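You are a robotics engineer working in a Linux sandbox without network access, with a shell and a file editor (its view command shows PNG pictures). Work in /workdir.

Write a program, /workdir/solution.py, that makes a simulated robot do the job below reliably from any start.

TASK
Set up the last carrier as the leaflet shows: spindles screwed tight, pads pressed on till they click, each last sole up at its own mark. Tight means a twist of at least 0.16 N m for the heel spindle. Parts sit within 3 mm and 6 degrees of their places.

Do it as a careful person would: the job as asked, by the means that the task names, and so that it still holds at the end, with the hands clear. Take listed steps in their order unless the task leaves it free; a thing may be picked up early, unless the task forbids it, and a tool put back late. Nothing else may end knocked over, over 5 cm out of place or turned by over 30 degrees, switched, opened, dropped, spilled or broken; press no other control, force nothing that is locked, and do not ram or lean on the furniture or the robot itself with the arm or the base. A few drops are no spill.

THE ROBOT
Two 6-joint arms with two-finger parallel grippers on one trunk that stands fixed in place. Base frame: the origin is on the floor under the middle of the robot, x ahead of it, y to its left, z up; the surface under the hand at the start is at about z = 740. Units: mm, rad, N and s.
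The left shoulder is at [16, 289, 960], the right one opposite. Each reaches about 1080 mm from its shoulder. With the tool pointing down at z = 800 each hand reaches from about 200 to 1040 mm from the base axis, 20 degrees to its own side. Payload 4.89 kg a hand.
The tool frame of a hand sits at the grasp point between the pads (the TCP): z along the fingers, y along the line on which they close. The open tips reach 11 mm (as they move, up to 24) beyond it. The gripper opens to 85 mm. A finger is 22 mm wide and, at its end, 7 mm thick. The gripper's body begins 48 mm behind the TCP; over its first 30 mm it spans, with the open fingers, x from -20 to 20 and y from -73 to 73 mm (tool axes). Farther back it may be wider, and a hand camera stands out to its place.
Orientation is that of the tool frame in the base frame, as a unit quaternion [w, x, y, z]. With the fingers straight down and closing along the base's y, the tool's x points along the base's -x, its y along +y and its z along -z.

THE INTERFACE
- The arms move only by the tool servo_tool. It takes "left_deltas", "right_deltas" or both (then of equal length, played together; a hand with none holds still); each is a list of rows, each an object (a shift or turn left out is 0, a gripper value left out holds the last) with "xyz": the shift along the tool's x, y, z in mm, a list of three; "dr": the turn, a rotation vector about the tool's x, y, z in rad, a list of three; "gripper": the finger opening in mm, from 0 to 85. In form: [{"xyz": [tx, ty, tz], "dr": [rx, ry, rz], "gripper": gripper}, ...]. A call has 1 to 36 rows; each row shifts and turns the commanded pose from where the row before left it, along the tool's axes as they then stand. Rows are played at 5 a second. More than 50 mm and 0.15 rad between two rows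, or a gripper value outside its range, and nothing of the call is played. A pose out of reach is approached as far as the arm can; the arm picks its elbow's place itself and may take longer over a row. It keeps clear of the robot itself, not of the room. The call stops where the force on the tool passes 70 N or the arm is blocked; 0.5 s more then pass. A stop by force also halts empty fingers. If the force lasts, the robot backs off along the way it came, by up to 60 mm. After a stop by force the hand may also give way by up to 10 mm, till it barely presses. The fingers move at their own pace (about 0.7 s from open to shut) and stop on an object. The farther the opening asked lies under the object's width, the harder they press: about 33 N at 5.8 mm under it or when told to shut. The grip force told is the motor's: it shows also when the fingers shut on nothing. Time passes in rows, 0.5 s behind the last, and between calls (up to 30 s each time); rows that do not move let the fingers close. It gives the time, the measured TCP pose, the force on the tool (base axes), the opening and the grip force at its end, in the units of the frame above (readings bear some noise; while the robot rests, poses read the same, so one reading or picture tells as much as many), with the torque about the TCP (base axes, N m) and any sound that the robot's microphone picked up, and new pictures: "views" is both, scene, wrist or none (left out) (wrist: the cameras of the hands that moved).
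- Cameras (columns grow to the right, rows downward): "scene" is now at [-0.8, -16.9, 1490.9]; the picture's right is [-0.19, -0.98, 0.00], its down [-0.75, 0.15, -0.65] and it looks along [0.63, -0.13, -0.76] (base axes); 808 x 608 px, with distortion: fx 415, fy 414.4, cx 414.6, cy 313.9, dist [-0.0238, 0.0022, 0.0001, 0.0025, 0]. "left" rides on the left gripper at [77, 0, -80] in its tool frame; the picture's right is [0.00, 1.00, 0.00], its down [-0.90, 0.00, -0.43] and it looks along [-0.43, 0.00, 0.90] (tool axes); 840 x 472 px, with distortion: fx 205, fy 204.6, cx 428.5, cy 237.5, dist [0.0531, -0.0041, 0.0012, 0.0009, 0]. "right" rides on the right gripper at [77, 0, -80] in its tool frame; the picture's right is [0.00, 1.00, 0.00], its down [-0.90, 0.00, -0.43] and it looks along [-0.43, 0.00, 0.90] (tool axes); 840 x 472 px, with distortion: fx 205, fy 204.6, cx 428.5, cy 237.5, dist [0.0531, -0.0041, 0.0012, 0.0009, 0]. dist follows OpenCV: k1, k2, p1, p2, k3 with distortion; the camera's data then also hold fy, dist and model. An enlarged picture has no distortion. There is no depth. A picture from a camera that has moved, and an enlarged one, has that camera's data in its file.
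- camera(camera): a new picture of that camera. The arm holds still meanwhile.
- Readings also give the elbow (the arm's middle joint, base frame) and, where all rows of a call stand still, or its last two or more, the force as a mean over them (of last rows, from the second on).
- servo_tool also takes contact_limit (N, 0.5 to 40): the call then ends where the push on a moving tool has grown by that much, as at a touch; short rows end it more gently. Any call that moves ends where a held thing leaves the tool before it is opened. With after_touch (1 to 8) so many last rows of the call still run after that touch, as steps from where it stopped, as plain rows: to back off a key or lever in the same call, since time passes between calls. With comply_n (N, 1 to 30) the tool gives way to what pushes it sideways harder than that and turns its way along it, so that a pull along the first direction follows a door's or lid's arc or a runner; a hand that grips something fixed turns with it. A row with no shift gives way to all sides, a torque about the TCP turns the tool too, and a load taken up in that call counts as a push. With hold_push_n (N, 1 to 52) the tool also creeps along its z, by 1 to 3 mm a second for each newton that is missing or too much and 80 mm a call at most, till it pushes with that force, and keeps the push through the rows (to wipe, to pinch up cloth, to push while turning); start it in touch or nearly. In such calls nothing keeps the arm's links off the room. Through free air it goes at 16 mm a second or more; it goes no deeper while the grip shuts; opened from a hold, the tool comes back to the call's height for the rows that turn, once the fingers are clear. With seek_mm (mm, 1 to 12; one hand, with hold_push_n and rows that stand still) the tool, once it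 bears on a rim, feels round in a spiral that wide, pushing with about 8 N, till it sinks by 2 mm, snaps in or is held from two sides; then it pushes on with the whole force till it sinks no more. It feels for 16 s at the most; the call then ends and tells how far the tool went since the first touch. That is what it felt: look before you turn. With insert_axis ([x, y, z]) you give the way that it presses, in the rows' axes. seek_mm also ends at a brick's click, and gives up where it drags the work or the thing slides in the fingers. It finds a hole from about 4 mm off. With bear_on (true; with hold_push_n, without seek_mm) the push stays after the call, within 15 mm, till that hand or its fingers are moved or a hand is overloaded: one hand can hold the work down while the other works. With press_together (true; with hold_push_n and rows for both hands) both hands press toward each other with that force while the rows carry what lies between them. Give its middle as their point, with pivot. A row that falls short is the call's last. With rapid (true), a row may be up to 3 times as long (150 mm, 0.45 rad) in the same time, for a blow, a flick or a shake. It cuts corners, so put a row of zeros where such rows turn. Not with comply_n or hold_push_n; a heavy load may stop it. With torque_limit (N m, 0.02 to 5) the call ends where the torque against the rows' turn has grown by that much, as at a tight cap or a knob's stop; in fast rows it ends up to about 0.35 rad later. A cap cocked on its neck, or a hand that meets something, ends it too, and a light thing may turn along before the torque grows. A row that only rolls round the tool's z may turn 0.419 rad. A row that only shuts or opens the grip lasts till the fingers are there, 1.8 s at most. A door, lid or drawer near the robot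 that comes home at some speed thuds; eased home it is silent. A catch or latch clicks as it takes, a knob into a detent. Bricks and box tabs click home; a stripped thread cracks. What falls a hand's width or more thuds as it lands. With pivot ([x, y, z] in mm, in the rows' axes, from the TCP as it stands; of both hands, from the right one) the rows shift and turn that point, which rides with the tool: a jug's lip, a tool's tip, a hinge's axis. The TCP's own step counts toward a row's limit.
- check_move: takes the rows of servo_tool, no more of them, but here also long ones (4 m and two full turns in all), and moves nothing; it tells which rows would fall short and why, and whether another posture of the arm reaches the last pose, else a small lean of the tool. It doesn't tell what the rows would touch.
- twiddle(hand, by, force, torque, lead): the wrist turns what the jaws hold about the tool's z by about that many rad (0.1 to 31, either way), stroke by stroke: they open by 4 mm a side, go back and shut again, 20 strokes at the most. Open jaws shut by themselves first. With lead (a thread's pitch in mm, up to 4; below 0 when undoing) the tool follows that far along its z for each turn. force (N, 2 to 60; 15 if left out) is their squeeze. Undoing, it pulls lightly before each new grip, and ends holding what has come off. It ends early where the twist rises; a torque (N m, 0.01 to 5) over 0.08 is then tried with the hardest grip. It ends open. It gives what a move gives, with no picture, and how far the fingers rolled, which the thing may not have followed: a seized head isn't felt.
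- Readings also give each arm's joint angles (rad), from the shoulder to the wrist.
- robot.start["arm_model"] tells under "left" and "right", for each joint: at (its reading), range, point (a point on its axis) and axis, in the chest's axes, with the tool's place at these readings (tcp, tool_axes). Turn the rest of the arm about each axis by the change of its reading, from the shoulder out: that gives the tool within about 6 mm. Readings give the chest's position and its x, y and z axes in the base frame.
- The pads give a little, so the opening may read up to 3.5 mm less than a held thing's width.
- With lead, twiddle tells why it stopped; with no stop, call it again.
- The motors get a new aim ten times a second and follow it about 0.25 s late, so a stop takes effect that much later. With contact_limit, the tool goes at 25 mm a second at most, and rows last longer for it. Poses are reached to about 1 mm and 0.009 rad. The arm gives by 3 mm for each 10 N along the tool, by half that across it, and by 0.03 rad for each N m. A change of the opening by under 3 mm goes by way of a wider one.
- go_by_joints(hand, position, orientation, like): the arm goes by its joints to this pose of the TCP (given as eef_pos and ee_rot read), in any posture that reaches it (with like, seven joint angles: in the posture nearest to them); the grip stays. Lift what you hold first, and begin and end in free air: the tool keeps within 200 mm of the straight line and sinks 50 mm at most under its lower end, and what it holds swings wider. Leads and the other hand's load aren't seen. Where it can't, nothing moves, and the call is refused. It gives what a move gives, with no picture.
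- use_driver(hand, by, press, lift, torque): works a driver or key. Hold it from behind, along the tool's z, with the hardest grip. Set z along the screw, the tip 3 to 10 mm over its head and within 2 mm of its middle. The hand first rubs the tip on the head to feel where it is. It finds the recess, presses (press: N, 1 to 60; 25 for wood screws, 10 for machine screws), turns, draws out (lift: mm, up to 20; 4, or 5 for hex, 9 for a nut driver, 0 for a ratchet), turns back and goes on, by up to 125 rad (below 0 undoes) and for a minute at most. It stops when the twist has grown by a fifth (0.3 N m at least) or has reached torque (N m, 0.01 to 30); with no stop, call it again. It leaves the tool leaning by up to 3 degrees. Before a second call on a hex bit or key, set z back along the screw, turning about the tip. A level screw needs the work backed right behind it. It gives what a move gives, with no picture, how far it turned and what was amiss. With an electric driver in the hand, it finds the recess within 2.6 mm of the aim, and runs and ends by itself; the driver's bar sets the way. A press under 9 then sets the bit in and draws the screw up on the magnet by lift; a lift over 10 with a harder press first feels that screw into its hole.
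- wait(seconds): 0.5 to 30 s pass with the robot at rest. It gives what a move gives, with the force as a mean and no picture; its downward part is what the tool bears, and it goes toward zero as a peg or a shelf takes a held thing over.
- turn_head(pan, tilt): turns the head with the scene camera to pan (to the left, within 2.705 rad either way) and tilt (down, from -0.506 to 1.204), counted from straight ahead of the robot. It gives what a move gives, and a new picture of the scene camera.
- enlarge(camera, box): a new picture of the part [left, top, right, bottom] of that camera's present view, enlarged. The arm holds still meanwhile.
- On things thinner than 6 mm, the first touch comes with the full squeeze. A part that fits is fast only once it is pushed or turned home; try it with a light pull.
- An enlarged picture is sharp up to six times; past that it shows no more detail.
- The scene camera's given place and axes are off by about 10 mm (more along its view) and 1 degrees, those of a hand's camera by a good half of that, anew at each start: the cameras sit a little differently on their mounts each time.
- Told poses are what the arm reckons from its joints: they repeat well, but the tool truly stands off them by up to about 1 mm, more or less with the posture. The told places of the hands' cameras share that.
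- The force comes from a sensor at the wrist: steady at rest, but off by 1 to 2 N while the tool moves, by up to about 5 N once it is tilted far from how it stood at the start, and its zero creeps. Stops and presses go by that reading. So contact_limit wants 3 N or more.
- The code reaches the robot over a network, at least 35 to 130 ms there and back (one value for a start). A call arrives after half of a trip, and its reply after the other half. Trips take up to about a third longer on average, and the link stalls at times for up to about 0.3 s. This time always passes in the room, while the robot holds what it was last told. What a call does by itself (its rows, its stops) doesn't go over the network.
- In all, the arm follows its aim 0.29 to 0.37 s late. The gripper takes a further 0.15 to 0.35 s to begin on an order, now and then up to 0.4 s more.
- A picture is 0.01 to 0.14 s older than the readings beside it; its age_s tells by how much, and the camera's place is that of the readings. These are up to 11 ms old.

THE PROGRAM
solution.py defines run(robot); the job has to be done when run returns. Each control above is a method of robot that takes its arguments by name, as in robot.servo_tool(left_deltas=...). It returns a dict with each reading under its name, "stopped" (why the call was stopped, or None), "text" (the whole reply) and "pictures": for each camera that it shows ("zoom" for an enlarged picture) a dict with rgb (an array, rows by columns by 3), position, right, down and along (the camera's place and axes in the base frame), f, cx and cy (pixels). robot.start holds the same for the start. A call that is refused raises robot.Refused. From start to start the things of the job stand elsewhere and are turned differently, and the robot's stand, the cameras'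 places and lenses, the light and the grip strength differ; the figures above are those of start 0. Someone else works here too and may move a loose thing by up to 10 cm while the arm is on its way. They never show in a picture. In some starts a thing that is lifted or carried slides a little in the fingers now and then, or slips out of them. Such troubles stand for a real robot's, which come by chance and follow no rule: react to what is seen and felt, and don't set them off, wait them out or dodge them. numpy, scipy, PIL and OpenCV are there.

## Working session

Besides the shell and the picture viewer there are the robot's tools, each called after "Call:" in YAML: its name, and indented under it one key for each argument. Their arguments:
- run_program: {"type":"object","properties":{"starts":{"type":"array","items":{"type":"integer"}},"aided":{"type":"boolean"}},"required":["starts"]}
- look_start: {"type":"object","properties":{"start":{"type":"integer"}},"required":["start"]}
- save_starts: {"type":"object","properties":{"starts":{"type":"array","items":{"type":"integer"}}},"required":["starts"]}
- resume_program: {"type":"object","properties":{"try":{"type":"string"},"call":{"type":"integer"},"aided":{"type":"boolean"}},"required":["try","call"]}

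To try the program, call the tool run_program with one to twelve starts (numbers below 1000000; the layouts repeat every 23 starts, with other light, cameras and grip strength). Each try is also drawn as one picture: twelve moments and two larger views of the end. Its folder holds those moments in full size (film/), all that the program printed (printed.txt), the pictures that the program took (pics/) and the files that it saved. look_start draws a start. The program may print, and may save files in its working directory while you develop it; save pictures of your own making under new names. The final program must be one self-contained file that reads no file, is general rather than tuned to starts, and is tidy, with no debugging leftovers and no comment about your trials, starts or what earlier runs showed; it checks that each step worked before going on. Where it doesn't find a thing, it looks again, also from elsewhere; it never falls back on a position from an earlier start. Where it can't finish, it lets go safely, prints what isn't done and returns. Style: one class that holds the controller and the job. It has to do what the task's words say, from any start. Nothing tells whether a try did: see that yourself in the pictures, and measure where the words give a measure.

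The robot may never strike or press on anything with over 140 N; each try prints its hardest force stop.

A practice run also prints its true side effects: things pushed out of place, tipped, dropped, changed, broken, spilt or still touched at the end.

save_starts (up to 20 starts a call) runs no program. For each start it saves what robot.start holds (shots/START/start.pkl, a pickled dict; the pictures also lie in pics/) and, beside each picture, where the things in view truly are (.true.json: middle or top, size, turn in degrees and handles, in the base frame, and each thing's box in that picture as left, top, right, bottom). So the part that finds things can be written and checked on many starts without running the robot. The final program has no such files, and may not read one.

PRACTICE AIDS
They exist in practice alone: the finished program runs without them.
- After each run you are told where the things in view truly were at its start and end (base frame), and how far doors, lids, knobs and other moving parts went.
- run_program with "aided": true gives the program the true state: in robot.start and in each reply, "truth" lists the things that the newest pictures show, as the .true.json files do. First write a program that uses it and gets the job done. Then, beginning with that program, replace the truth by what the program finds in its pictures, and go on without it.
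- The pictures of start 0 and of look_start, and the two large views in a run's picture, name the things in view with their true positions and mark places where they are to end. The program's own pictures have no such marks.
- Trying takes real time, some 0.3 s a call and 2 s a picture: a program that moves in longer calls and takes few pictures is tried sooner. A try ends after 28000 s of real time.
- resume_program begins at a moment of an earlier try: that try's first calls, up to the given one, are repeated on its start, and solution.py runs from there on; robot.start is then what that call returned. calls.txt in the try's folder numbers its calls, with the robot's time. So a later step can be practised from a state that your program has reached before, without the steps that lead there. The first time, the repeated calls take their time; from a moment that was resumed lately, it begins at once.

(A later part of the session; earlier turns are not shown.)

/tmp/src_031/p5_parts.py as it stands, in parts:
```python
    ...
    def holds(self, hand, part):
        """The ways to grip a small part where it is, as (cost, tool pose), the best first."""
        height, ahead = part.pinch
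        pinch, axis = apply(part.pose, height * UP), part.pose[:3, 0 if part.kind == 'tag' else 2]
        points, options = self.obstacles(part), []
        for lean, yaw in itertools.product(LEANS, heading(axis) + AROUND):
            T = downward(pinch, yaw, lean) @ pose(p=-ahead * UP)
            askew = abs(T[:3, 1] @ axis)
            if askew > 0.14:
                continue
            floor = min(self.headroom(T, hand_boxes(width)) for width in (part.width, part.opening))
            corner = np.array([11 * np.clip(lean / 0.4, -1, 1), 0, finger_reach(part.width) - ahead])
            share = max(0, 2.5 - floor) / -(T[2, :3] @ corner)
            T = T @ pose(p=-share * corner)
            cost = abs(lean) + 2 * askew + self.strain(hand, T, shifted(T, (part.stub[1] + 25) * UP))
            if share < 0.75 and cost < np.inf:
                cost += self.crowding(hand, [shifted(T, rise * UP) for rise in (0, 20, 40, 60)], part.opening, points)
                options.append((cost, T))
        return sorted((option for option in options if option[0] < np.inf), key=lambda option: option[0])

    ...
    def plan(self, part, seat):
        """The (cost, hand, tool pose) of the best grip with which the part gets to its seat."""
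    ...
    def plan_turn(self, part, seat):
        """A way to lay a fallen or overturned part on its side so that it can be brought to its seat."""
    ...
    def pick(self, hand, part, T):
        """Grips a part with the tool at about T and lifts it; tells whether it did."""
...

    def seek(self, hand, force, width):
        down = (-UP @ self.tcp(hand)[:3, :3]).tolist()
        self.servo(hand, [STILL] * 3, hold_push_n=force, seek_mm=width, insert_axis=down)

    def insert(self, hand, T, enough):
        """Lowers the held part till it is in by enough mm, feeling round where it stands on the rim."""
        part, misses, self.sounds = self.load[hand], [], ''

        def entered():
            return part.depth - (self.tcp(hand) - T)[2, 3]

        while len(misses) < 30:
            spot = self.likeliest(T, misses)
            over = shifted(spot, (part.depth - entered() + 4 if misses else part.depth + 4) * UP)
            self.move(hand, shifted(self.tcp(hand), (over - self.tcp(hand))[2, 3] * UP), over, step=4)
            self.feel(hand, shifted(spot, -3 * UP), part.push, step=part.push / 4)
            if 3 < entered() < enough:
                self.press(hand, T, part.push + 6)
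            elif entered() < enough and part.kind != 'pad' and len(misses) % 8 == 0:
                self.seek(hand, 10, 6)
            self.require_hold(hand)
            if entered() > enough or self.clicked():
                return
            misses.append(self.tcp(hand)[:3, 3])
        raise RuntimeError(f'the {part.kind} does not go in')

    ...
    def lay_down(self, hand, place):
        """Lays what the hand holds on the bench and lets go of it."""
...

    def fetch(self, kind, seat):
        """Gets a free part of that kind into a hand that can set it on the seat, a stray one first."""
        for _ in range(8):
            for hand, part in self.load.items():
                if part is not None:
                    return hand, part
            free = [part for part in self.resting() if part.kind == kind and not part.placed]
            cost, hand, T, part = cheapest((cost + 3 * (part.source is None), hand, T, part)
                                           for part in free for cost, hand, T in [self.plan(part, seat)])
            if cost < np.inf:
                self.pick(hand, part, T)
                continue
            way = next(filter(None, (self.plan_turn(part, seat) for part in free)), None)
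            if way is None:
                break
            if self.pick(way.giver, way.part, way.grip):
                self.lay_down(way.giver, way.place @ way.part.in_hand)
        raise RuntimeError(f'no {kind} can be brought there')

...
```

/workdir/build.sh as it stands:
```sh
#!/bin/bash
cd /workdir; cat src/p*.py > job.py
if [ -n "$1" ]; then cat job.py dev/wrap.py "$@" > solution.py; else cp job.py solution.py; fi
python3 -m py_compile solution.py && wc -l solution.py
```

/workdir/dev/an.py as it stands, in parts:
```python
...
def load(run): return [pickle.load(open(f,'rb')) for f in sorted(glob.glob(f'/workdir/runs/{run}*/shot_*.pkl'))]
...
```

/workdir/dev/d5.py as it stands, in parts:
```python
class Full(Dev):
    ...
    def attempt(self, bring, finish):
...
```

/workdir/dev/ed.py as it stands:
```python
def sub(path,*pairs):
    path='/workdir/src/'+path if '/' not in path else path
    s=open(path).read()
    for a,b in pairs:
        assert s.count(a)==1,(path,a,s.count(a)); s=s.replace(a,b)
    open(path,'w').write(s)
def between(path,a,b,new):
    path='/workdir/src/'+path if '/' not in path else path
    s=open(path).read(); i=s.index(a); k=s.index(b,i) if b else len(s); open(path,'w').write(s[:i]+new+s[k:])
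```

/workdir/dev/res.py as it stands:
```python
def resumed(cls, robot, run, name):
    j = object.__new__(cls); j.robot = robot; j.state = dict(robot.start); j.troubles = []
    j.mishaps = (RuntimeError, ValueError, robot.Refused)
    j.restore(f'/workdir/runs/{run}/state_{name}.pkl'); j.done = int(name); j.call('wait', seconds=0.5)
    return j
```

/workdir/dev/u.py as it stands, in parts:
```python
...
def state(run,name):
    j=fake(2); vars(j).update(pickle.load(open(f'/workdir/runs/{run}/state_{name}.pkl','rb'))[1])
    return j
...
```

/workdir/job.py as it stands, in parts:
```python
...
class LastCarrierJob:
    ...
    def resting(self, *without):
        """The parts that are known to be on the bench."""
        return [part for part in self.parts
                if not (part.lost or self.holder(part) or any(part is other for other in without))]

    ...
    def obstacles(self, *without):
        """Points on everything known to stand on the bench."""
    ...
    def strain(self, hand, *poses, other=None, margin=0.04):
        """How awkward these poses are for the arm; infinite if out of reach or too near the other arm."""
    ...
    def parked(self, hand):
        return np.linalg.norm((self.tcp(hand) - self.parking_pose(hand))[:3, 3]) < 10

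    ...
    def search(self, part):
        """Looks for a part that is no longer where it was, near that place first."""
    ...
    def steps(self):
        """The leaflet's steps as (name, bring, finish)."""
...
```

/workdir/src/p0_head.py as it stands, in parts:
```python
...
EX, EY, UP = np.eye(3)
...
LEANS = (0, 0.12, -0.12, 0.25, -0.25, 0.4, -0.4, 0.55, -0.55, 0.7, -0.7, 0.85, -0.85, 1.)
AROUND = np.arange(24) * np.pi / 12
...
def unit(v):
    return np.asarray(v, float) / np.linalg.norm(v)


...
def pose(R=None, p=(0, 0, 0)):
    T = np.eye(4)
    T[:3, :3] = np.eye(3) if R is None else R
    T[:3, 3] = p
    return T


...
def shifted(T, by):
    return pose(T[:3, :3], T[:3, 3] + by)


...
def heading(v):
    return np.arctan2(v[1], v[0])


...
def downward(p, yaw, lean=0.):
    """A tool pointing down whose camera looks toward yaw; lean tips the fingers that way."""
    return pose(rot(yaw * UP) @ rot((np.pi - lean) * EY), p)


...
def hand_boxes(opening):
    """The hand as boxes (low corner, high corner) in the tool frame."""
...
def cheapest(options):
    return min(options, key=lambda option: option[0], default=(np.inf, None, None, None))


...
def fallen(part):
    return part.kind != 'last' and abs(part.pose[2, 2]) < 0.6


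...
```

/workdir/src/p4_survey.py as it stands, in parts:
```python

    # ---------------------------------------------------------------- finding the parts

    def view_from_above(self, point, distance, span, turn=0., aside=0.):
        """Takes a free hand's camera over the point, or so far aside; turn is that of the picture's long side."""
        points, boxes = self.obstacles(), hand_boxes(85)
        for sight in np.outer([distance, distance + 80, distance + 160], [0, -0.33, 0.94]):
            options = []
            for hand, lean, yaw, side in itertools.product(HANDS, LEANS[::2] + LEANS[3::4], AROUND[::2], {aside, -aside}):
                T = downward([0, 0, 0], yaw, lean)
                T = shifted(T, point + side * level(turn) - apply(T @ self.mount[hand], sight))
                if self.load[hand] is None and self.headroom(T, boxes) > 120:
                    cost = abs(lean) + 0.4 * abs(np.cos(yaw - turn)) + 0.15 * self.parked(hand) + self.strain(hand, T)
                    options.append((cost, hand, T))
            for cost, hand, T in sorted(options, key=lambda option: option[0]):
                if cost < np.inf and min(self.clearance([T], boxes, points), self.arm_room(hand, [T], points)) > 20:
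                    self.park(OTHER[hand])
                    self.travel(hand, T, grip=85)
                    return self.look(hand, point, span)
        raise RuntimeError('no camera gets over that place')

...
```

```bash
cd /workdir && cat > dev/s6.py <<'E'
import re,glob
import numpy as np
P=r'\[\s*([-\d.]+)\s+([-\d.]+)\s+([-\d.]+)\s*\] F \[\s*([-\d.]+)\s+([-\d.]+)\s+([-\d.]+)\s*\].* w ([\d.]+) ([\d.]+)'
first=[]
for f in sorted(glob.glob('/workdir/runs/0[23]*/log.txt')):
    run=f.split('/')[-2]; cur=[]
    if run[:3] in('020',): continue
    for l in open(f):
        if 'drop_in/insert/move' in l and not cur or 'insert/feel' in l and 'set_pad' not in l or 'drop_in/insert/seek' in l:
            m=re.search(P,l); cur.append(('S' if 'seek' in l else '',np.array(m.groups(),float)))
        elif ('let_go' in l or 'TROUBLE' in l) and cur:
            a,b=cur[0][1],cur[-1][1]
            if a[6]>10:
                d=(b[:2]-a[:2]+0.15*b[3:5])
                if len(cur)>2: print(run,len(cur)-1,''.join(c[0] for c in cur),'at',a[:3],'found',d.round(1),'F',b[3:6],'grip',a[7])
                else: first.append(d)
            cur=[]
print(len(first),np.mean(first,0),np.std(first,0),np.percentile(np.linalg.norm(first,axis=1),[50,90,100]))
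E
python3 dev/s6.py; ./lg 022_start5 0 2000 'insert/feel' | head -26
```

```text
024_start23 2 S at [-155.18   76.9    61.06] found [-1.8  0.7] F [0.2 0.7 4.4] grip 31.7
024_start23 2 S at [162.53  61.92  56.37] found [ 1.7 -0.5] F [-0.4  2.2  4.3] grip 32.4
024_start26 11 SS at [50.33 78.16 61.05] found [2.8 0.5] F [ 0.2 -0.8  4.6] grip 28.1
024_start26 2 S at [155.19  78.69  61.65] found [2.4 0.4] F [ 0.3 -1.   4.7] grip 28.9
024_start27 2 S at [-154.32   77.73   60.59] found [ 1.7 -1.4] F [ 1.2 -1.1  4.3] grip 43.3
024_start28 2 S at [ 263.8  -181.39   88.84] found [ 0.5 -2.8] F [ 0.3 -0.4  7.2] grip 23.8
024_start30 2 S at [156.55  77.41  60.07] found [-1.8  3.3] F [ 0.5 -0.1  5.8] grip 21.7
024_start33 2 S at [ 316.04 -183.56   67.18] found [2.8 1.9] F [-0.2 -0.4  5.7] grip 38.7
027_start24 2 S at [-154.75   76.67   60.67] found [ 1.3 -2.2] F [-0.1 -2.2  6.1] grip 27.5
027_start24 2 S at [49.91 78.54 61.34] found [1.4 0.2] F [ 1.1 -0.7  5.5] grip 28.0
027_start24 2 S at [154.42  78.67  61.04] found [2.1 0.7] F [ 0.8 -0.3  5.6] grip 27.9
031_start14 4 S at [-155.11   78.16   62.15] found [-1.2  0.4] F [ 0.1 -0.  -0.8] grip 21.8
031_start14 11 SS at [-155.82   76.56   80.85] found [ 3.6 -1.4] F [-0.2 -1.6  6.7] grip 22.0
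031_start14 2 S at [-166.05   60.19   55.85] found [0.5 2.5] F [ 4.8 -3.   9.8] grip 21.7
031_start14 2 S at [51.59 77.92 60.75] found [1.3 0.2] F [-0.2 -0.2  3.9] grip 21.6
031_start16 2 S at [-155.24   77.29   60.72] found [ 0.9 -3.2] F [ 1.  -0.3  6.4] grip 30.9
115 [ 0.26917391 -0.12243478] [0.56625656 0.45160264] [0.52423754 1.22124138 2.0150062 ]
153 insert/feel r 8 {9.0} [-51.7 78.3 44.1] F [2.3 -2.3 2] w 19.6 38.2
171 insert/feel r 7 {10.0} [-51.3 78.2 90.0] F [-0.1 0 1.5] w 30.0 37.4 heard: snap TOUCH7 
193 insert/feel r 20 {4.0} [1.1 -182.9 48.1] F [-0.2 0.5 0.1] w 4.1 33.5 TOUCH8 
195 insert/feel r 19 {4.0} [-0.4 -183.7 47.8] F [-0.1 0.5 1.3] w 4.1 33.8 TOUCH8 
197 insert/feel r 19 {4.0} [1.5 -183.6 47.9] F [-0.1 0.6 1.4] w 4.1 33.9 TOUCH7 
199 insert/feel r 19 {4.0} [-0.3 -182.7 47.9] F [-0.7 0.7 0.5] w 4.1 33.9 TOUCH7 
201 insert/feel r 20 {4.0} [1.2 -184.9 48.1] F [-0.2 0.8 0.9] w 4.1 34.0 TOUCH8 
203 insert/feel r 19 {4.0} [-0.1 -181.5 48.0] F [0.6 -0.1 1.3] w 4.1 34.0 TOUCH8 
205 insert/feel r 20 {4.0} [1.8 -181.6 47.9] F [0.1 0.8 0.6] w 4.1 34.1 TOUCH8 
207 insert/feel r 19 {4.0} [2.4 -183.4 47.7] F [-0.1 0.3 1.5] w 4.1 34.4 TOUCH8 
209 insert/feel r 19 {4.0} [0.1 -184.9 48.0] F [-0.4 0.6 0.8] w 4.1 33.9 TOUCH6 
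211 insert/feel r 20 {4.0} [-1.6 -182.4 47.8] F [-0.5 0.8 1.3] w 4.1 34.1 TOUCH8 
213 insert/feel r 20 {4.0} [-1.6 -184.6 47.8] F [0.1 0.2 1.3] w 4.1 33.7 TOUCH8 
215 insert/feel r 19 {4.0} [2.5 -184.8 48.0] F [-0.4 0.4 1.2] w 4.1 34.0 TOUCH8 
217 insert/feel r 19 {4.0} [3.1 -182.3 47.9] F [-0.3 1.1 0.7] w 4.1 34.0 TOUCH6 
219 insert/feel r 20 {4.0} [1.0 -181.0 47.9] F [-0.6 0.7 1.4] w 4.1 33.7 TOUCH8 
221 insert/feel r 20 {4.0} [-1.7 -180.3 47.7] F [0.1 1.2 1.1] w 4.1 34.1 TOUCH7 
223 insert/feel r 19 {4.0} [0.5 -186.4 48.0] F [-0.4 0.6 0.6] w 4.1 34.6 TOUCH7 
225 insert/feel r 20 {4.0} [4.2 -183.9 47.7] F [0.3 0.6 0.6] w 4.1 33.5 TOUCH8 
227 insert/feel r 19 {4.0} [-1.3 -185.8 48.0] F [-0.1 1 1.4] w 4.1 34.2 TOUCH7 
229 insert/feel r 19 {4.0} [-2.6 -183.3 47.9] F [0.1 0.6 1] w 4.1 33.9 TOUCH8 
231 insert/feel r 19 {4.0} [0.1 -180.1 47.8] F [-0.3 1.1 1.3] w 4.1 34.0 TOUCH7 
233 insert/feel r 20 {4.0} [2.6 -180.8 48.0] F [-0.1 0 1.4] w 4.1 33.9 TOUCH8 
235 insert/feel r 19 {4.0} [2.2 -185.8 47.9] F [0.6 0.1 0.9] w 4.1 33.7 TOUCH6 
237 insert/feel r 19 {4.0} [0.4 -183.3 35.8] F [0 0.7 0.8] w 4.1 34.0 TOUCH18 
255 insert/feel r 8 {9.0} [321.2 -183.7 52.5] F [0.1 0.6 -0.1] w 19.6 37.5
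```

```bash
cd /workdir && ./lg 031_start14 375 948 'SEARCH|FOUND|BORNE|TROUBLE|SAVED|look' | cut -c1-150 | head -150; ls runs/031_start14 | grep -v view_ | tr '\n' ' '; cat dev/h8.py
```

```text
376 look left <genexpr>/view_from_above
379 look left borne_out/view_from_above
379 BORNE post True [-155.88 93.11 10] [-156.22 93.3 9.12] [-0.03 1 -0.02] 0.78
FOUND [-155.12 57.82 9.66] [-0.03 1 -0.02]
382 look left approach/view_of
390 look left drop_in/line_up
396 look left drop_in/line_up
422 look left confirm/view_of
TROUBLE Traceback (most recent call last):
427 look left follow_plate/view_from_above
430 look left take_stock/view_from_above
SEARCH post [-156.11 76.09 0]
433 look left <genexpr>/view_from_above
436 look left borne_out/view_from_above
436 BORNE post True [-5.24 94.21 10] [-4.38 95.01 7.88] [0.33 -0.94 0.01] 0.57
FOUND [-16.18 128.49 7.42] [0.33 -0.94 0.01]
439 look left approach/view_of
442 look left approach/view_of
450 look left drop_in/line_up
459 look left confirm/view_of
SAVED 5 at call 459
462 look left approach/view_of
470 look left drop_in/line_up
478 look left confirm/view_of
SAVED 6 at call 478
481 look left approach/view_of
489 look left drop_in/line_up
498 look left confirm/view_of
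SAVED 7 at call 498
501 look left approach/view_of
504 look left approach/view_of
SEARCH post [-155.12 57.82 9.66]
507 look left <genexpr>/view_from_above
510 look left borne_out/view_from_above
510 BORNE post False [-188.78 96.26 10] [-187.96 96.53 7.21] [0.1 0.99 -0.02] 0.40
513 look left <genexpr>/view_from_above
516 look left borne_out/view_from_above
516 BORNE post False [-193.67 63.16 10] [-193.24 61.81 14.11] [0 -1 0.03] 0.29
519 look left bench_views/view_from_above
522 look left bench_views/view_from_above
525 look left bench_views/view_from_above
528 look left bench_views/view_from_above
531 look left bench_views/view_from_above
534 look left bench_views/view_from_above
537 look left borne_out/view_from_above
537 BORNE post False [-183.01 78.68 10] [-183.26 77.78 10.63] [0.01 -1 -0.01] 0.34
540 look left borne_out/view_from_above
540 BORNE post False [82.57 -225.6 -2] [84.31 -225.28 -8.5] [1 0.01 0.03] 0.43
543 look left borne_out/view_from_above
543 BORNE post False [-83.59 -224.23 -2] [-82.72 -224.19 -6.69] [-1 0.01 0.05] 0.42
546 look left borne_out/view_from_above
546 BORNE post False [218.41 -225.16 -2] [217.85 -225.15 -7.35] [-1 0 0.01] 0.47
549 look left bench_views/view_from_above
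552 look left bench_views/view_from_above
555 look left bench_views/view_from_above
558 look left bench_views/view_from_above
561 look left bench_views/view_from_above
564 look left borne_out/view_from_above
564 BORNE post False [-204.82 66.25 10] [-203.34 65.58 12.77] [0.02 -1 -0.06] 0.49
567 look left borne_out/view_from_above
567 BORNE post False [376.95 -215.31 -2] [377.52 -211.29 4.63] [-1 0 -0.01] 0.30
570 look left borne_out/view_from_above
570 BORNE post False [-369.05 -213.63 -2] [-368.35 -213.59 -0.52] [1 -0.06 0] 0.24
573 look left borne_out/view_from_above
573 BORNE post False [-186.95 -78.69 10] [-187.86 -79.23 8.58] [0.01 -1 -0.01] 0.23
576 look left bench_views/view_from_above
579 look left bench_views/view_from_above
582 look left bench_views/view_from_above
585 look left bench_views/view_from_above
588 look left bench_views/view_from_above
591 look left borne_out/view_from_above
591 BORNE post False [103.51 -225.3 -2] [105.68 -225.63 -8.48] [-1 -0.01 -0.01] 0.40
594 look left borne_out/view_from_above
594 BORNE post False [-199.04 -78.49 10] [-198.23 -79.24 8.66] [-0.04 -1 0.06] 0.17
597 look left borne_out/view_from_above
597 BORNE post False [-142.99 -281.37 43.5] [-143.07 -281.4 43.5] [0 0 1] 0.14
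600 look left borne_out/view_from_above
600 BORNE post False [-32.78 -225.39 -2] [-34.12 -225.95 -10.1] [1 0 0.01] 0.38
603 look left bench_views/view_from_above
606 look left bench_views/view_from_above
609 look left bench_views/view_from_above
612 look left bench_views/view_from_above
615 look left borne_out/view_from_above
615 BORNE post False [-280.43 221.69 -11] [-281.42 221.05 -14.57] [-1 0.08 -0.05] 0.45
618 look left borne_out/view_from_above
618 BORNE post False [-206.33 83.96 10] [-205.01 83.31 9.1] [-0.03 1 -0.04] 0.36
621 look left borne_out/view_from_above
621 BORNE post False [-285.57 237.46 43.5] [-283.93 237.59 43.5] [0 0 1] 0.17
624 look left borne_out/view_from_above
624 BORNE post False [592.39 128.96 43.5] [591.7 129.01 43.5] [0 0 1] 0.16
TROUBLE Traceback (most recent call last):
628 look left follow_plate/view_from_above
SEARCH post [-155.12 57.82 9.66]
631 look left <genexpr>/view_from_above
634 look left borne_out/view_from_above
634 BORNE post False [-189.62 66.98 10] [-190.37 67.47 7] [-0.02 -1 -0.03] 0.49
637 look left <genexpr>/view_from_above
640 look left borne_out/view_from_above
640 BORNE post False [-193.42 66.43 10] [-192.85 65.8 15.86] [0 -1 0.04] 0.35
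643 look left bench_views/view_from_above
646 look left bench_views/view_from_above
649 look left bench_views/view_from_above
652 look left bench_views/view_from_above
655 look left bench_views/view_from_above
658 look left bench_views/view_from_above
661 look left borne_out/view_from_above
661 BORNE post False [-427.31 -208.8 -2] [-427.57 -209.15 -5.84] [-1 0 0.07] 0.17
664 look left borne_out/view_from_above
664 BORNE post False [184.02 -81.11 10] [184.62 -79.66 9.16] [0.01 -1 0.02] 0.20
667 look left borne_out/view_from_above
667 BORNE post False [-83.68 -224.45 -2] [-83.32 -223.66 -3.35] [-1 0 0.03] 0.45
670 look left borne_out/view_from_above
670 BORNE post False [-93.72 -245.61 -11] [-93.31 -246.73 -20.92] [1 0 0.01] 0.35
673 look left bench_views/view_from_above
676 look left bench_views/view_from_above
679 look left bench_views/view_from_above
682 look left bench_views/view_from_above
685 look left bench_views/view_from_above
688 look left borne_out/view_from_above
688 BORNE post False [-204.75 66.62 10] [-203.32 65.93 12.86] [0.02 -1 -0.06] 0.50
691 look left borne_out/view_from_above
691 BORNE post False [377.26 -215.61 -2] [374.56 -218.72 -6.73] [-1 0.01 0.02] 0.39
694 look left borne_out/view_from_above
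694 BORNE post False [-377.5 -213.72 -2] [-376.2 -211.47 1.06] [-1 0 -0.01] 0.31
697 look left borne_out/view_from_above
697 BORNE post False [-187.26 -79.09 10] [-187.42 -78.83 9.88] [-0.02 -1 -0.03] 0.17
700 look left bench_views/view_from_above
703 look left bench_views/view_from_above
706 look left bench_views/view_from_above
709 look left bench_views/view_from_above
712 look left bench_views/view_from_above
715 look left borne_out/view_from_above
715 BORNE post False [-199.42 -78.78 10] [-199.15 -79.16 9.62] [0 -1 0.02] 0.09
718 look left borne_out/view_from_above
718 BORNE post False [-47.71 -225.21 -2] [-48.15 -225.82 -9.93] [-1 0 0] 0.38
721 look left borne_out/view_from_above
721 BORNE post False [-3.88 -225.14 -2] [-4.67 -225.75 -9.81] [1 0 0] 0.37
724 look left borne_out/view_from_above
724 BORNE post False [-441.34 -218.27 -2] [-441.95 -221.16 -13.48] [-1 0.01 0.02] 0.58
727 look left bench_views/view_from_above
730 look left bench_views/view_from_above
733 look left bench_views/view_from_above
736 look left bench_views/view_from_above
739 look left borne_out/view_from_above
739 BORNE post False [-207.02 72.81 10] [-199.22 72.62 -1.91] [0.02 -1 0.02] 0.40
742 look left borne_out/view_from_above
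742 BORNE post False [-270.47 221.76 -11] [-272.56 219.25 -2.11] [0.96 -0.3 0] 0.44
745 look left borne_out/view_from_above
745 BORNE post False [-192.16 87.37 10] [-191.46 87.49 14.29] [0.05 0.99 0.1] 0.30
748 look left borne_out/view_from_above
calls.txt film film.png fits.pkl log.txt pics printed.txt solution.py state_0.pkl state_1.pkl state_2.pkl state_3.pkl state_4.pkl state_5.pkl state_6.pkl state_7.pkl from u import *
run=sys.argv[1]; ns=list(map(int,sys.argv[2:]))
fits=pickle.load(open(f'/workdir/runs/{run}/fits.pkl','rb')); j=state(run,'0')
ims=[]
for n in ns:
    v=views(run,'',n,n)[0]; im=bgr(v.raw); im0=im.copy()
    for f in fits:
        if f[0]==n: draw(im,j,new_part(f[2],f[5],f[3],f[4]),v)
    for x in (im0,im):
        x=cv2.resize(x,(480,int(480*x.shape[0]/x.shape[1])),interpolation=cv2.INTER_AREA); ims.append(label(x,f"{n} {v.who}"))
h=max(i.shape[0] for i in ims); ims=[np.pad(i,((0,h-i.shape[0]),(0,0),(0,0))) for i in ims]
while len(ims)%4: ims.append(ims[0]*0)
cv2.imwrite('/tmp/a.png',np.vstack([np.hstack(ims[i:i+4]) for i in range(0,len(ims),4)]))
```

```bash
cd /workdir/dev && cat h9.py; python3 h9.py 031_start14 504 507 510 513 516 537 564 634
```

```text
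from u import *
run=sys.argv[1]; ns=list(map(int,sys.argv[2:])); ims=[]
for n in ns:
    v=views(run,'',n,n)[0]; x=bgr(v.raw); ims.append(label(cv2.resize(x,(560,int(560*x.shape[0]/x.shape[1])),interpolation=cv2.INTER_AREA),f"{n} {v.who}"))
h=max(i.shape[0] for i in ims); ims=[np.pad(i,((0,h-i.shape[0]),(0,0),(0,0))) for i in ims]
while len(ims)%3: ims.append(ims[0]*0)
cv2.imwrite('/tmp/a.png',np.vstack([np.hstack(ims[i:i+3]) for i in range(0,len(ims),3)]))
```

View /tmp/a.png

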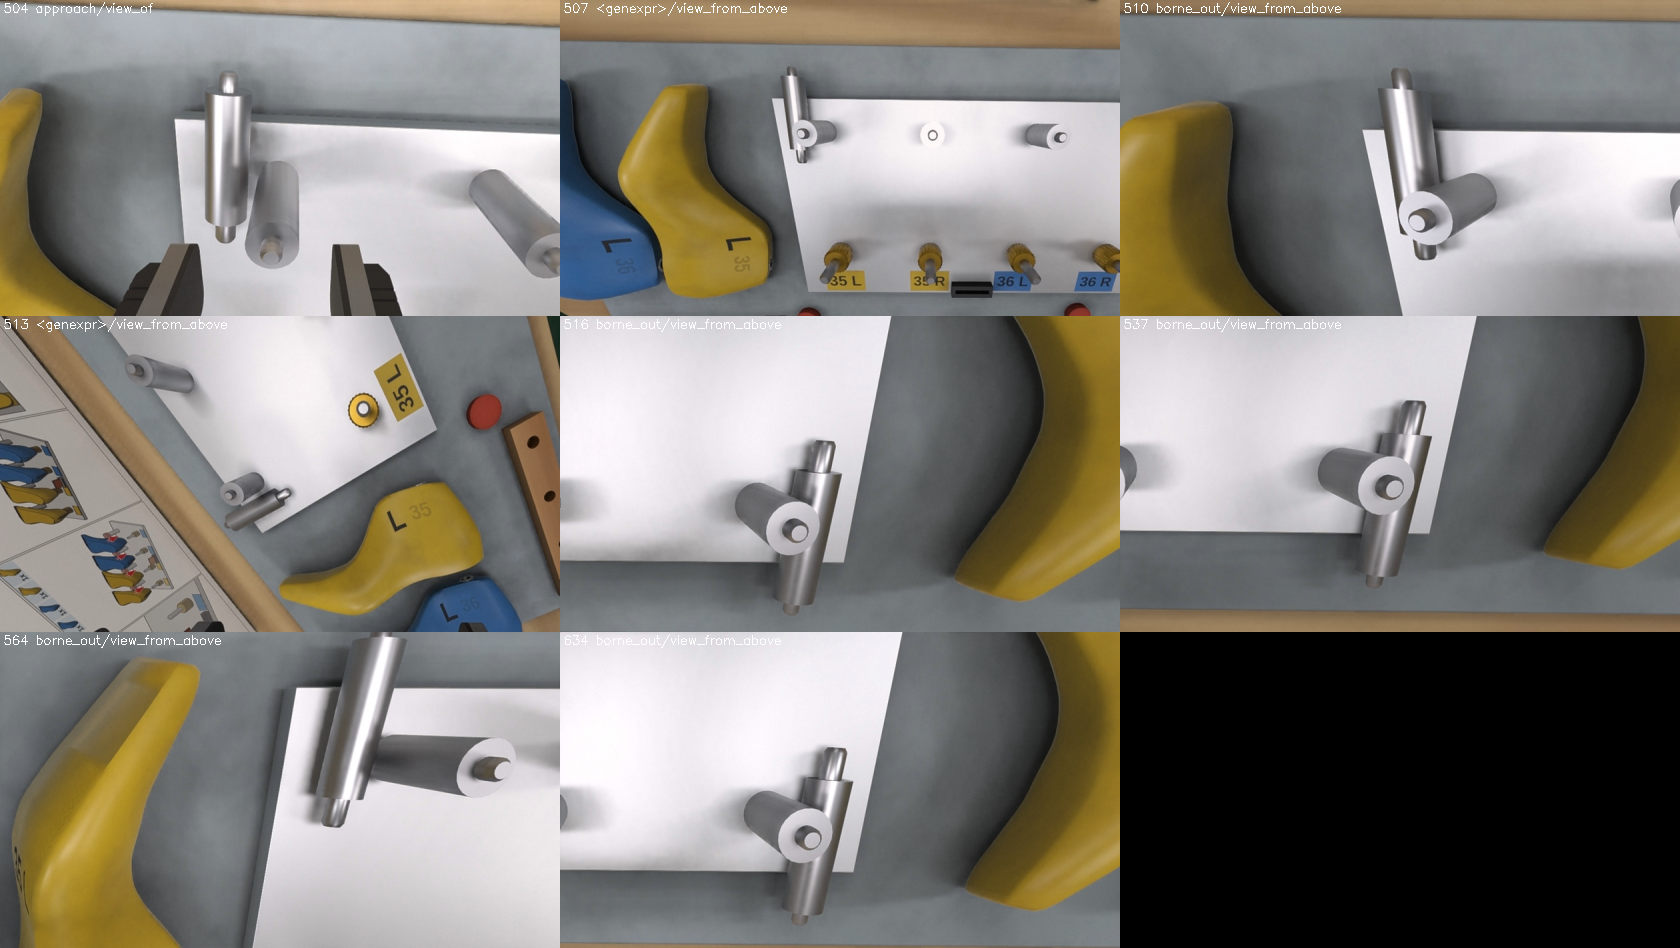

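```bash
cd /workdir && cat > /tmp/e3.py <<'E'
import sys; sys.path.insert(0,'/workdir/dev')
from ed import *
between('p5_parts.py','    def seek(','    def insert(','')
sub('p5_parts.py',("""            elif entered() < enough and part.kind != 'pad' and len(misses) % 8 == 0:
                self.seek(hand, 10, 6)
""",""),
("""        for lean, yaw in itertools.product(LEANS, heading(axis) + AROUND):
            T = downward(pinch, yaw, lean) @ pose(p=-ahead * UP)
""","""        plays = (0, -14, 14) if part.kind == 'post' and fallen(part) else (0,)
        for lean, yaw, play in itertools.product(LEANS, heading(axis) + AROUND, plays):
            T = downward(pinch + play * axis, yaw, lean) @ pose(p=-ahead * UP)
"""),
("cost = abs(lean) + 2 * askew + self.strain(","cost = abs(lean) + abs(play) / 30 + 2 * askew + self.strain("),
("feeling round where it stands on the rim","trying spot after spot where it stands on the rim"))
between('p5_parts.py','    def fetch(','    # ------',
'''    def reach_for(self, parts, seat):
        """Picks up the handiest of the parts, or lays one so that it can be; tells whether there was a way to."""
        cost, hand, T, part = cheapest((*self.plan(part, seat), part) for part in parts)
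        if cost < np.inf:
            self.pick(hand, part, T)
            return True
        way = next(filter(None, (self.plan_turn(part, seat) for part in parts)), None)
        if way and self.pick(way.giver, way.part, way.grip):
            self.lay_down(way.giver, way.place @ way.part.in_hand)
        return way is not None

    def fetch(self, kind, seat):
        """Gets a free part of that kind into a hand that can set it on the seat, a stray one first."""
        for _ in range(8):
            for hand, part in self.load.items():
                if part is not None:
                    return hand, part
            free = [part for part in self.resting() if part.kind == kind and not part.placed]
            strays = [part for part in free if part.source is not None or fallen(part)]
            if not (self.reach_for(strays, seat) or self.reach_for(free, seat)):
                break
        raise RuntimeError(f'no {kind} can be brought there')

''')
sub('p4_survey.py',("""        points, boxes = self.obstacles(), hand_boxes(85)
        for sight""","""        points, boxes = self.obstacles(), hand_boxes(85)
        screens = points[points[:, 2] > point[2] + 15]
        for sight"""),
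("""                    cost = abs(lean) + 0.4 * abs(np.cos(yaw - turn)) + 0.15 * self.parked(hand) + self.strain(hand, T)
                    options.append((cost, hand, T))
""","""                    cost = abs(lean) + 0.4 * abs(np.cos(yaw - turn)) + 0.15 * self.parked(hand) + self.strain(hand, T)
                    off_line = np.cross(screens - point, unit((T @ self.mount[hand])[:3, 3] - point))
                    hidden = aside and (np.linalg.norm(off_line, axis=1) < 15).any()
                    options.append((cost + 0.7 * hidden, hand, T))
"""))
E
python3 /tmp/e3.py && grep -n "aside\|view_from_above(" src/p[4-7]*.py | grep view_from && cat dev/res.py dev/d9.py && cat src/p2_vision.py
```

```text
src/p4_survey.py:4:    def view_from_above(self, point, distance, span, turn=0., aside=0.):
src/p4_survey.py:31:            yield [self.view_from_above(np.array([x, y, 0.]), 390, 660, turn) for x, y in spots]
src/p4_survey.py:131:        close = self.view_from_above(middle, 210 + size / 2, 2.2 * size + 80, heading(along) + np.pi / 2, 110)
src/p4_survey.py:208:        near = ([self.view_from_above(spot, 330, 600, turn, 90)] for turn in (0, 1.2))
src/p4_survey.py:218:        view = self.view_from_above(self.plate[:3, 3], 420, 760)
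src/p5_parts.py:576:        view = self.view_from_above(apply(tag.seat, tag.middle), 190, 200, turn, 130)
src/p7_job.py:40:            view = self.view_from_above(apply(part.pose, part.middle), 260, 400, len(self.troubles))
def resumed(cls, robot, run, name):
    j = object.__new__(cls); j.robot = robot; j.state = dict(robot.start); j.troubles = []
    j.mishaps = (RuntimeError, ValueError, robot.Refused)
    j.restore(f'/workdir/runs/{run}/state_{name}.pkl'); j.done = int(name); j.call('wait', seconds=0.5)
    return j
class Exp(Full):
    def drag(self, last):
        if FORCE and last.colour == 'yellow': return False
        return super().drag(last)
    def work(self):
        try:
            for step in self.steps()[15:16]: self.attempt(*step[1:])
        except Exception: print(traceback.format_exc()[-900:])
def run(robot):
    j = resumed(Exp, robot, '027_start26', '15'); t = time.time(); j.work(); print('clock', round(j.state['clock']), 'wall', round(time.time() - t))
FORCE = False
    # ---------------------------------------------------------------- pictures

    @staticmethod
    def told_pose(picture):
        u, _, v = np.linalg.svd(np.array([picture['right'], picture['down'], picture['along']]).T)
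        return pose(u @ v, picture['position'])

    def camera_pose(self, camera):
        if camera == 'scene':
            return inv(self.frame[camera]) @ self.told_pose(self.lenses[camera]) @ self.mount_error[camera]
        return self.tcp(camera) @ self.mount[camera] @ self.mount_error[camera]

    def look(self, camera, point=None, span=None):
        """An enlarged picture that spans so many mm around the point, or the whole view."""
        lens = self.lenses[camera]
        size = np.array(lens['rgb'].shape[1::-1], float)
        middle, half = size / 2, size / 2 - 1
        if point is not None:
            local = apply(inv(self.camera_pose(camera)), point)
            local[2] = max(local[2], 0.4 * np.linalg.norm(local))
            flat = local[:2] / local[2]
            bulge = 1 + lens['dist'][0] * (flat @ flat) + lens['dist'][1] * (flat @ flat) ** 2
            half = half * np.clip(lens['f'] * span / local[2] / size[0], 1 / 6, 1)
            middle = np.clip(lens['f'] * flat * bulge + [lens['cx'], lens['cy']], half, size - half)
        box = [int(round(edge)) for edge in np.r_[middle - half, middle + half]]
        picture = self.call('enlarge', camera=camera, box=box)['pictures']['zoom']
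        view = Record(camera=camera, told=self.told_pose(picture), f=picture['f'], raw=picture['rgb'],
                      centre=np.array([picture['cx'], picture['cy']]),
                      hands={hand: (self.frame[hand] @ self.tcp(hand), self.opening(hand)) for hand in HANDS})
        return self.develop(view)

    def develop(self, view):
        """Gives a view its pose and its colours by the camera's present calibration."""
        view.pose = inv(self.frame[view.camera]) @ view.told @ self.mount_error[view.camera]
        view.screens = [(inv(view.pose) @ inv(self.frame[view.camera]) @ T, hand_boxes(opening))
                        for T, opening in view.hands.values()]
        view.rgb = cv2.GaussianBlur(view.raw.astype(np.float32), (0, 0), 0.7) * self.gains[view.camera]
        return view

    # ---------------------------------------------------------------- the plate

    @staticmethod
    def dark_spots(view, low, high, step):
        """Round dark spots of about a hole's size on the plate's level."""
        ground = grid(low, high, step)
        grey = sample(view.rgb.max(2), project(view, ground))
        unseen = cv2.dilate(np.isnan(grey).astype(np.uint8), np.ones((5, 5))) > 0
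        grey = np.nan_to_num(grey)
        around = cv2.morphologyEx(grey, cv2.MORPH_CLOSE, np.ones((int(20 / step) | 1,) * 2, np.uint8))
        spots = []
        for blob in blobs(grey < 0.72 * around, 35 / step ** 2):
            x, y, w, h = blob.box
            if max(w, h) * step < 19 and blob.area > 0.6 * w * h and not unseen[y:y + h, x:x + w].any():
                spots.append([*(low[:2] + blob.centre * step), 0])
        return np.array(spots).reshape(-1, 3)

    def find_holes(self, view):
        """Matches the plate's pattern of holes; gives the plate's pose and (hole, pixel) pairs."""
        height, width = view.rgb.shape[:2]
        seen = on_plane(view, grid((0, 0), (width, height), 20)[..., :2].reshape(-1, 2), 0)
        low, high = (np.clip(end, view.pose[:3, 3] - 1200, view.pose[:3, 3] + 1200)
                     for end in (seen.min(0), seen.max(0)))
        spots = self.dark_spots(view, low, high, 1.)
        found, pattern = spots @ [1, 1j, 0], HOLES @ [1, 1j, 0]
        marks = (np.array(COLUMNS)[:, None] + [-21, 0, 21] + 1j * (MARK_ROW + np.array([0, 11.5, 0]))).ravel()
        best = None
        for (a, b), first in itertools.product(itertools.permutations(found, 2), (0, 1, 2, 4, 5, 6)):
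            factor = (b - a) / (pattern[first + 1] - pattern[first])
            if not 0.85 < abs(factor) < 1.15:
                continue
            gaps = np.abs((a + factor * (pattern - pattern[first]))[:, None] - found)
            hits = np.flatnonzero(gaps.min(1) < 7)
            if len(hits) < 5:
                continue
            nearest = gaps.argmin(1)[hits]
            factor, origin = np.polyfit(pattern[hits], found[nearest], 1)
            at = origin + factor * np.r_[marks, SLOT @ [1, 1j, 0] + np.array([-8, 0, 8])]
            colour = sample(view.rgb, project(view, np.c_[at.real, at.imag, 0 * at.real])[None])[0]
            bright = colour.max(1) + 1
            vivid = np.ptp(colour[:-3], axis=1) > 0.35 * bright[:-3]
            if vivid.sum() < 4 or np.median(bright[-3:]) > 0.55 * np.median(bright[:-3][vivid]):
                continue
            score = len(hits) + vivid.sum() / 2 - np.abs(origin + factor * pattern[hits] - found[nearest]).mean()
            if best is None or score > best.score:
                eye = view.pose[:3, 3]
                centre = eye + ([origin.real, origin.imag, 0] - eye) / abs(factor)
                best = Record(score=score, plate=pose(rot(np.angle(factor) * UP), centre),
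                              pairs=list(zip(HOLES[hits], project(view, spots[nearest]))))
        return best

    def plate_views(self):
        """Views in which to look for the plate, the cheapest first."""
        pan, tilt = self.state['head pan, tilt']
        for hand in HANDS:
            self.move(hand, shifted(self.tcp(hand), max(10, 360 - self.tcp(hand)[2, 3]) * UP))
            self.park(hand)
        for turn in (0, 0.5, -0.5, 1.1, -1.1):
            if turn:
                self.lenses['scene'] = self.call('turn_head', pan=pan + turn, tilt=tilt)['pictures']['scene']
            eye = self.camera_pose('scene')
            yield self.look('scene', apply(eye, 1000 * UP), 1300)
            if not turn:
                yield from (self.look(hand) for hand in HANDS)

    def find_plate(self):
        match = next(filter(None, map(self.find_holes, self.plate_views())), None)
        if match is None:
            raise RuntimeError('the carrier plate was not found')
        self.frame = {name: frame @ match.plate for name, frame in self.frame.items()}
        self.plate = np.eye(4)

    def calibrate(self, hand):
        """Fits this hand's camera mount and its arm's reckoning of the plate to views of the holes."""
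        self.park(OTHER[hand])
        toward = -self.root(hand) * [1, 1, 0]
        distance, ahead = np.linalg.norm(toward), heading(toward)
        spot = -unit(toward) * max(40, distance - 780)
        sights, views = [], []
        for height, yaw, lean in ((230, 1.3, 0), (230, 0, 0.4), (230, -1.3, 0), (230, -2.6, -0.3),
                                  (300, -0.7, 0), (300, 0, 0), (300, 0.7, -0.2), (280, 2.4, 0.2)):
            T = downward(spot + height * UP, ahead + yaw, lean)
            if len(views) == 4 or not self.reachable(hand, T):
                continue
            self.travel(hand, T)
            view = self.look(hand, 10 * EY, 800)
            match = self.find_holes(view)
            if match and np.linalg.norm(match.plate[:2, 3]) < 50:
                views.append(view)
                sights += [(view, hole, pixel) for hole, pixel in match.pairs]
        if len(views) < 3:
            raise RuntimeError(f'the {hand} camera does not see the plate')

        def plate_of(x):
            return pose(rot(x[9] * UP), x[6:9])

        def misfit(x):
            errors = [project(Record(pose=view.pose @ twist(x), f=view.f, centre=view.centre),
                              apply(plate_of(x), hole)) - pixel for view, hole, pixel in sights]
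            height = self.frame[hand][2, 3] + x[8] - PLATE_LEVEL
            return np.r_[np.ravel(errors), x[:3] / 30, x[3:6] * 15, height / 3]

        x = least_squares(misfit, np.zeros(10), loss='soft_l1', f_scale=0.5).x
        if np.percentile(np.abs(misfit(x)), 85) > 1:
            raise RuntimeError(f'the {hand} views of the plate do not agree')
        self.frame[hand] = self.frame[hand] @ plate_of(x)
        self.mount_error[hand] = twist(x)
        self.balance(hand, views)
        self.park(hand)
        return [self.develop(view) for view in views]

    def balance(self, camera, views):
        """Takes the camera's colour cast from the bare metal of the plate."""
        metal = grid((-190, -35), (190, 60), 10)
        colours = np.concatenate([sample(view.raw.astype(np.float32), project(self.develop(view), metal))
                                  for view in views]).reshape(-1, 3)
        colours = colours[(colours.max(1) < 245) & (colours.min(1) > 50)]
        if len(colours) > 50:
            self.gains[camera] = np.median(colours.mean(1, keepdims=True) / colours, 0).astype(np.float32)
```

```bash
cd /workdir && cat > dev/d9.py <<'E'
class Exp(Full):
    k = 0
    def insert(self, hand, T, enough):
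        if self.load[hand].kind == 'post':
            T = shifted(T, [(0, 0, 0), (2.2, 0, 0), (0, 2.2, 0), (-2, -2, 0)][self.k % 4]); self.k += 1
        return super().insert(hand, T, enough)
    def work(self):
        try:
            for step in self.steps()[4:8]: self.attempt(*step[1:])
        except Exception: print(traceback.format_exc()[-900:])
def run(robot):
    j = resumed(Exp, robot, '031_start14', '4'); t = time.time(); j.work(); print('clock', round(j.state['clock']), 'wall', round(time.time() - t))
E
./build.sh dev/d5.py dev/res.py dev/d9.py
```

```text
2267 solution.py
```

Call:
resume_program:
  try: "031_start14"
  call: 327
  aided: false

```text
start 14: the program ran to its end; ended at 1208 s after 273 calls; force stops 0; side effects: none; picture: runs/033_start14/film.png
truly, at the start (base frame, mm): carrier plate middle [536.0, 490.0, 763.0], turned -90.0 degrees; toe post middle [354.0, 230.0, 799.0], turned -90.0 degrees; left-foot yellow last middle [541.0, 770.0, 779.0], turned -8.0 degrees; toe post middle [354.0, 170.0, 799.0], turned -90.0 degrees; right-foot yellow last middle [541.0, 80.0, 779.0], turned 8.0 degrees; toe post middle [354.0, 110.0, 799.0], turned -90.0 degrees; left-foot blue last middle [541.0, 900.0, 779.0], turned -8.0 degrees; toe post middle [354.0, 50.0, 799.0], turned -90.0 degrees; right-foot blue last middle [541.0, 210.0, 779.0], turned 8.0 degrees; lot tag middle [354.0, 490.0, 774.0], turned -90.0 degrees; heel spindle middle [354.0, 930.0, 800.0], turned -90.0 degrees; toe pad middle [382.0, 704.0, 757.0], turned -101.0 degrees; heel spindle middle [354.0, 870.0, 800.0], turned -90.0 degrees; toe pad middle [329.0, 614.0, 757.0], turned 140.0 degrees; heel spindle middle [354.0, 810.0, 800.0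], turned -90.0 degrees; toe pad middle [391.0, 341.0, 757.0], turned 170.0 degrees
truly, at the end (base frame, mm): carrier plate middle [536.0, 490.0, 763.0], turned -90.0 degrees; toe post middle [614.0, 333.0, 791.0], turned -75.0 degrees; left-foot yellow last middle [540.0, 770.0, 779.0], turned -8.0 degrees; toe post middle [614.0, 438.0, 791.0], turned -60.0 degrees; right-foot yellow last middle [540.0, 79.0, 779.0], turned 8.0 degrees; toe post middle [615.0, 541.0, 791.0], turned 58.0 degrees; left-foot blue last middle [541.0, 900.0, 779.0], turned -8.0 degrees; toe post middle [614.0, 645.0, 791.0], turned -9.0 degrees; right-foot blue last middle [540.0, 210.0, 779.0], turned 8.0 degrees; lot tag middle [354.0, 490.0, 774.0], turned -90.0 degrees; heel spindle middle [484.0, 438.0, 792.0], turned -9.0 degrees; toe pad middle [382.0, 704.0, 757.0], turned -101.0 degrees; heel spindle middle [484.0, 334.0, 792.0], turned -142.0 degrees; toe pad middle [329.0, 614.0, 757.0], turned 139.0 degrees; heel spindle middle [483.0, 646.0, 792.0], turned 6.0 degrees; toe pad middle [391.0, 341.0, 757.0], turned 170.0 degrees
[step 6 call 405: the post is not seen on its seat]
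clock 1208 wall 821
```

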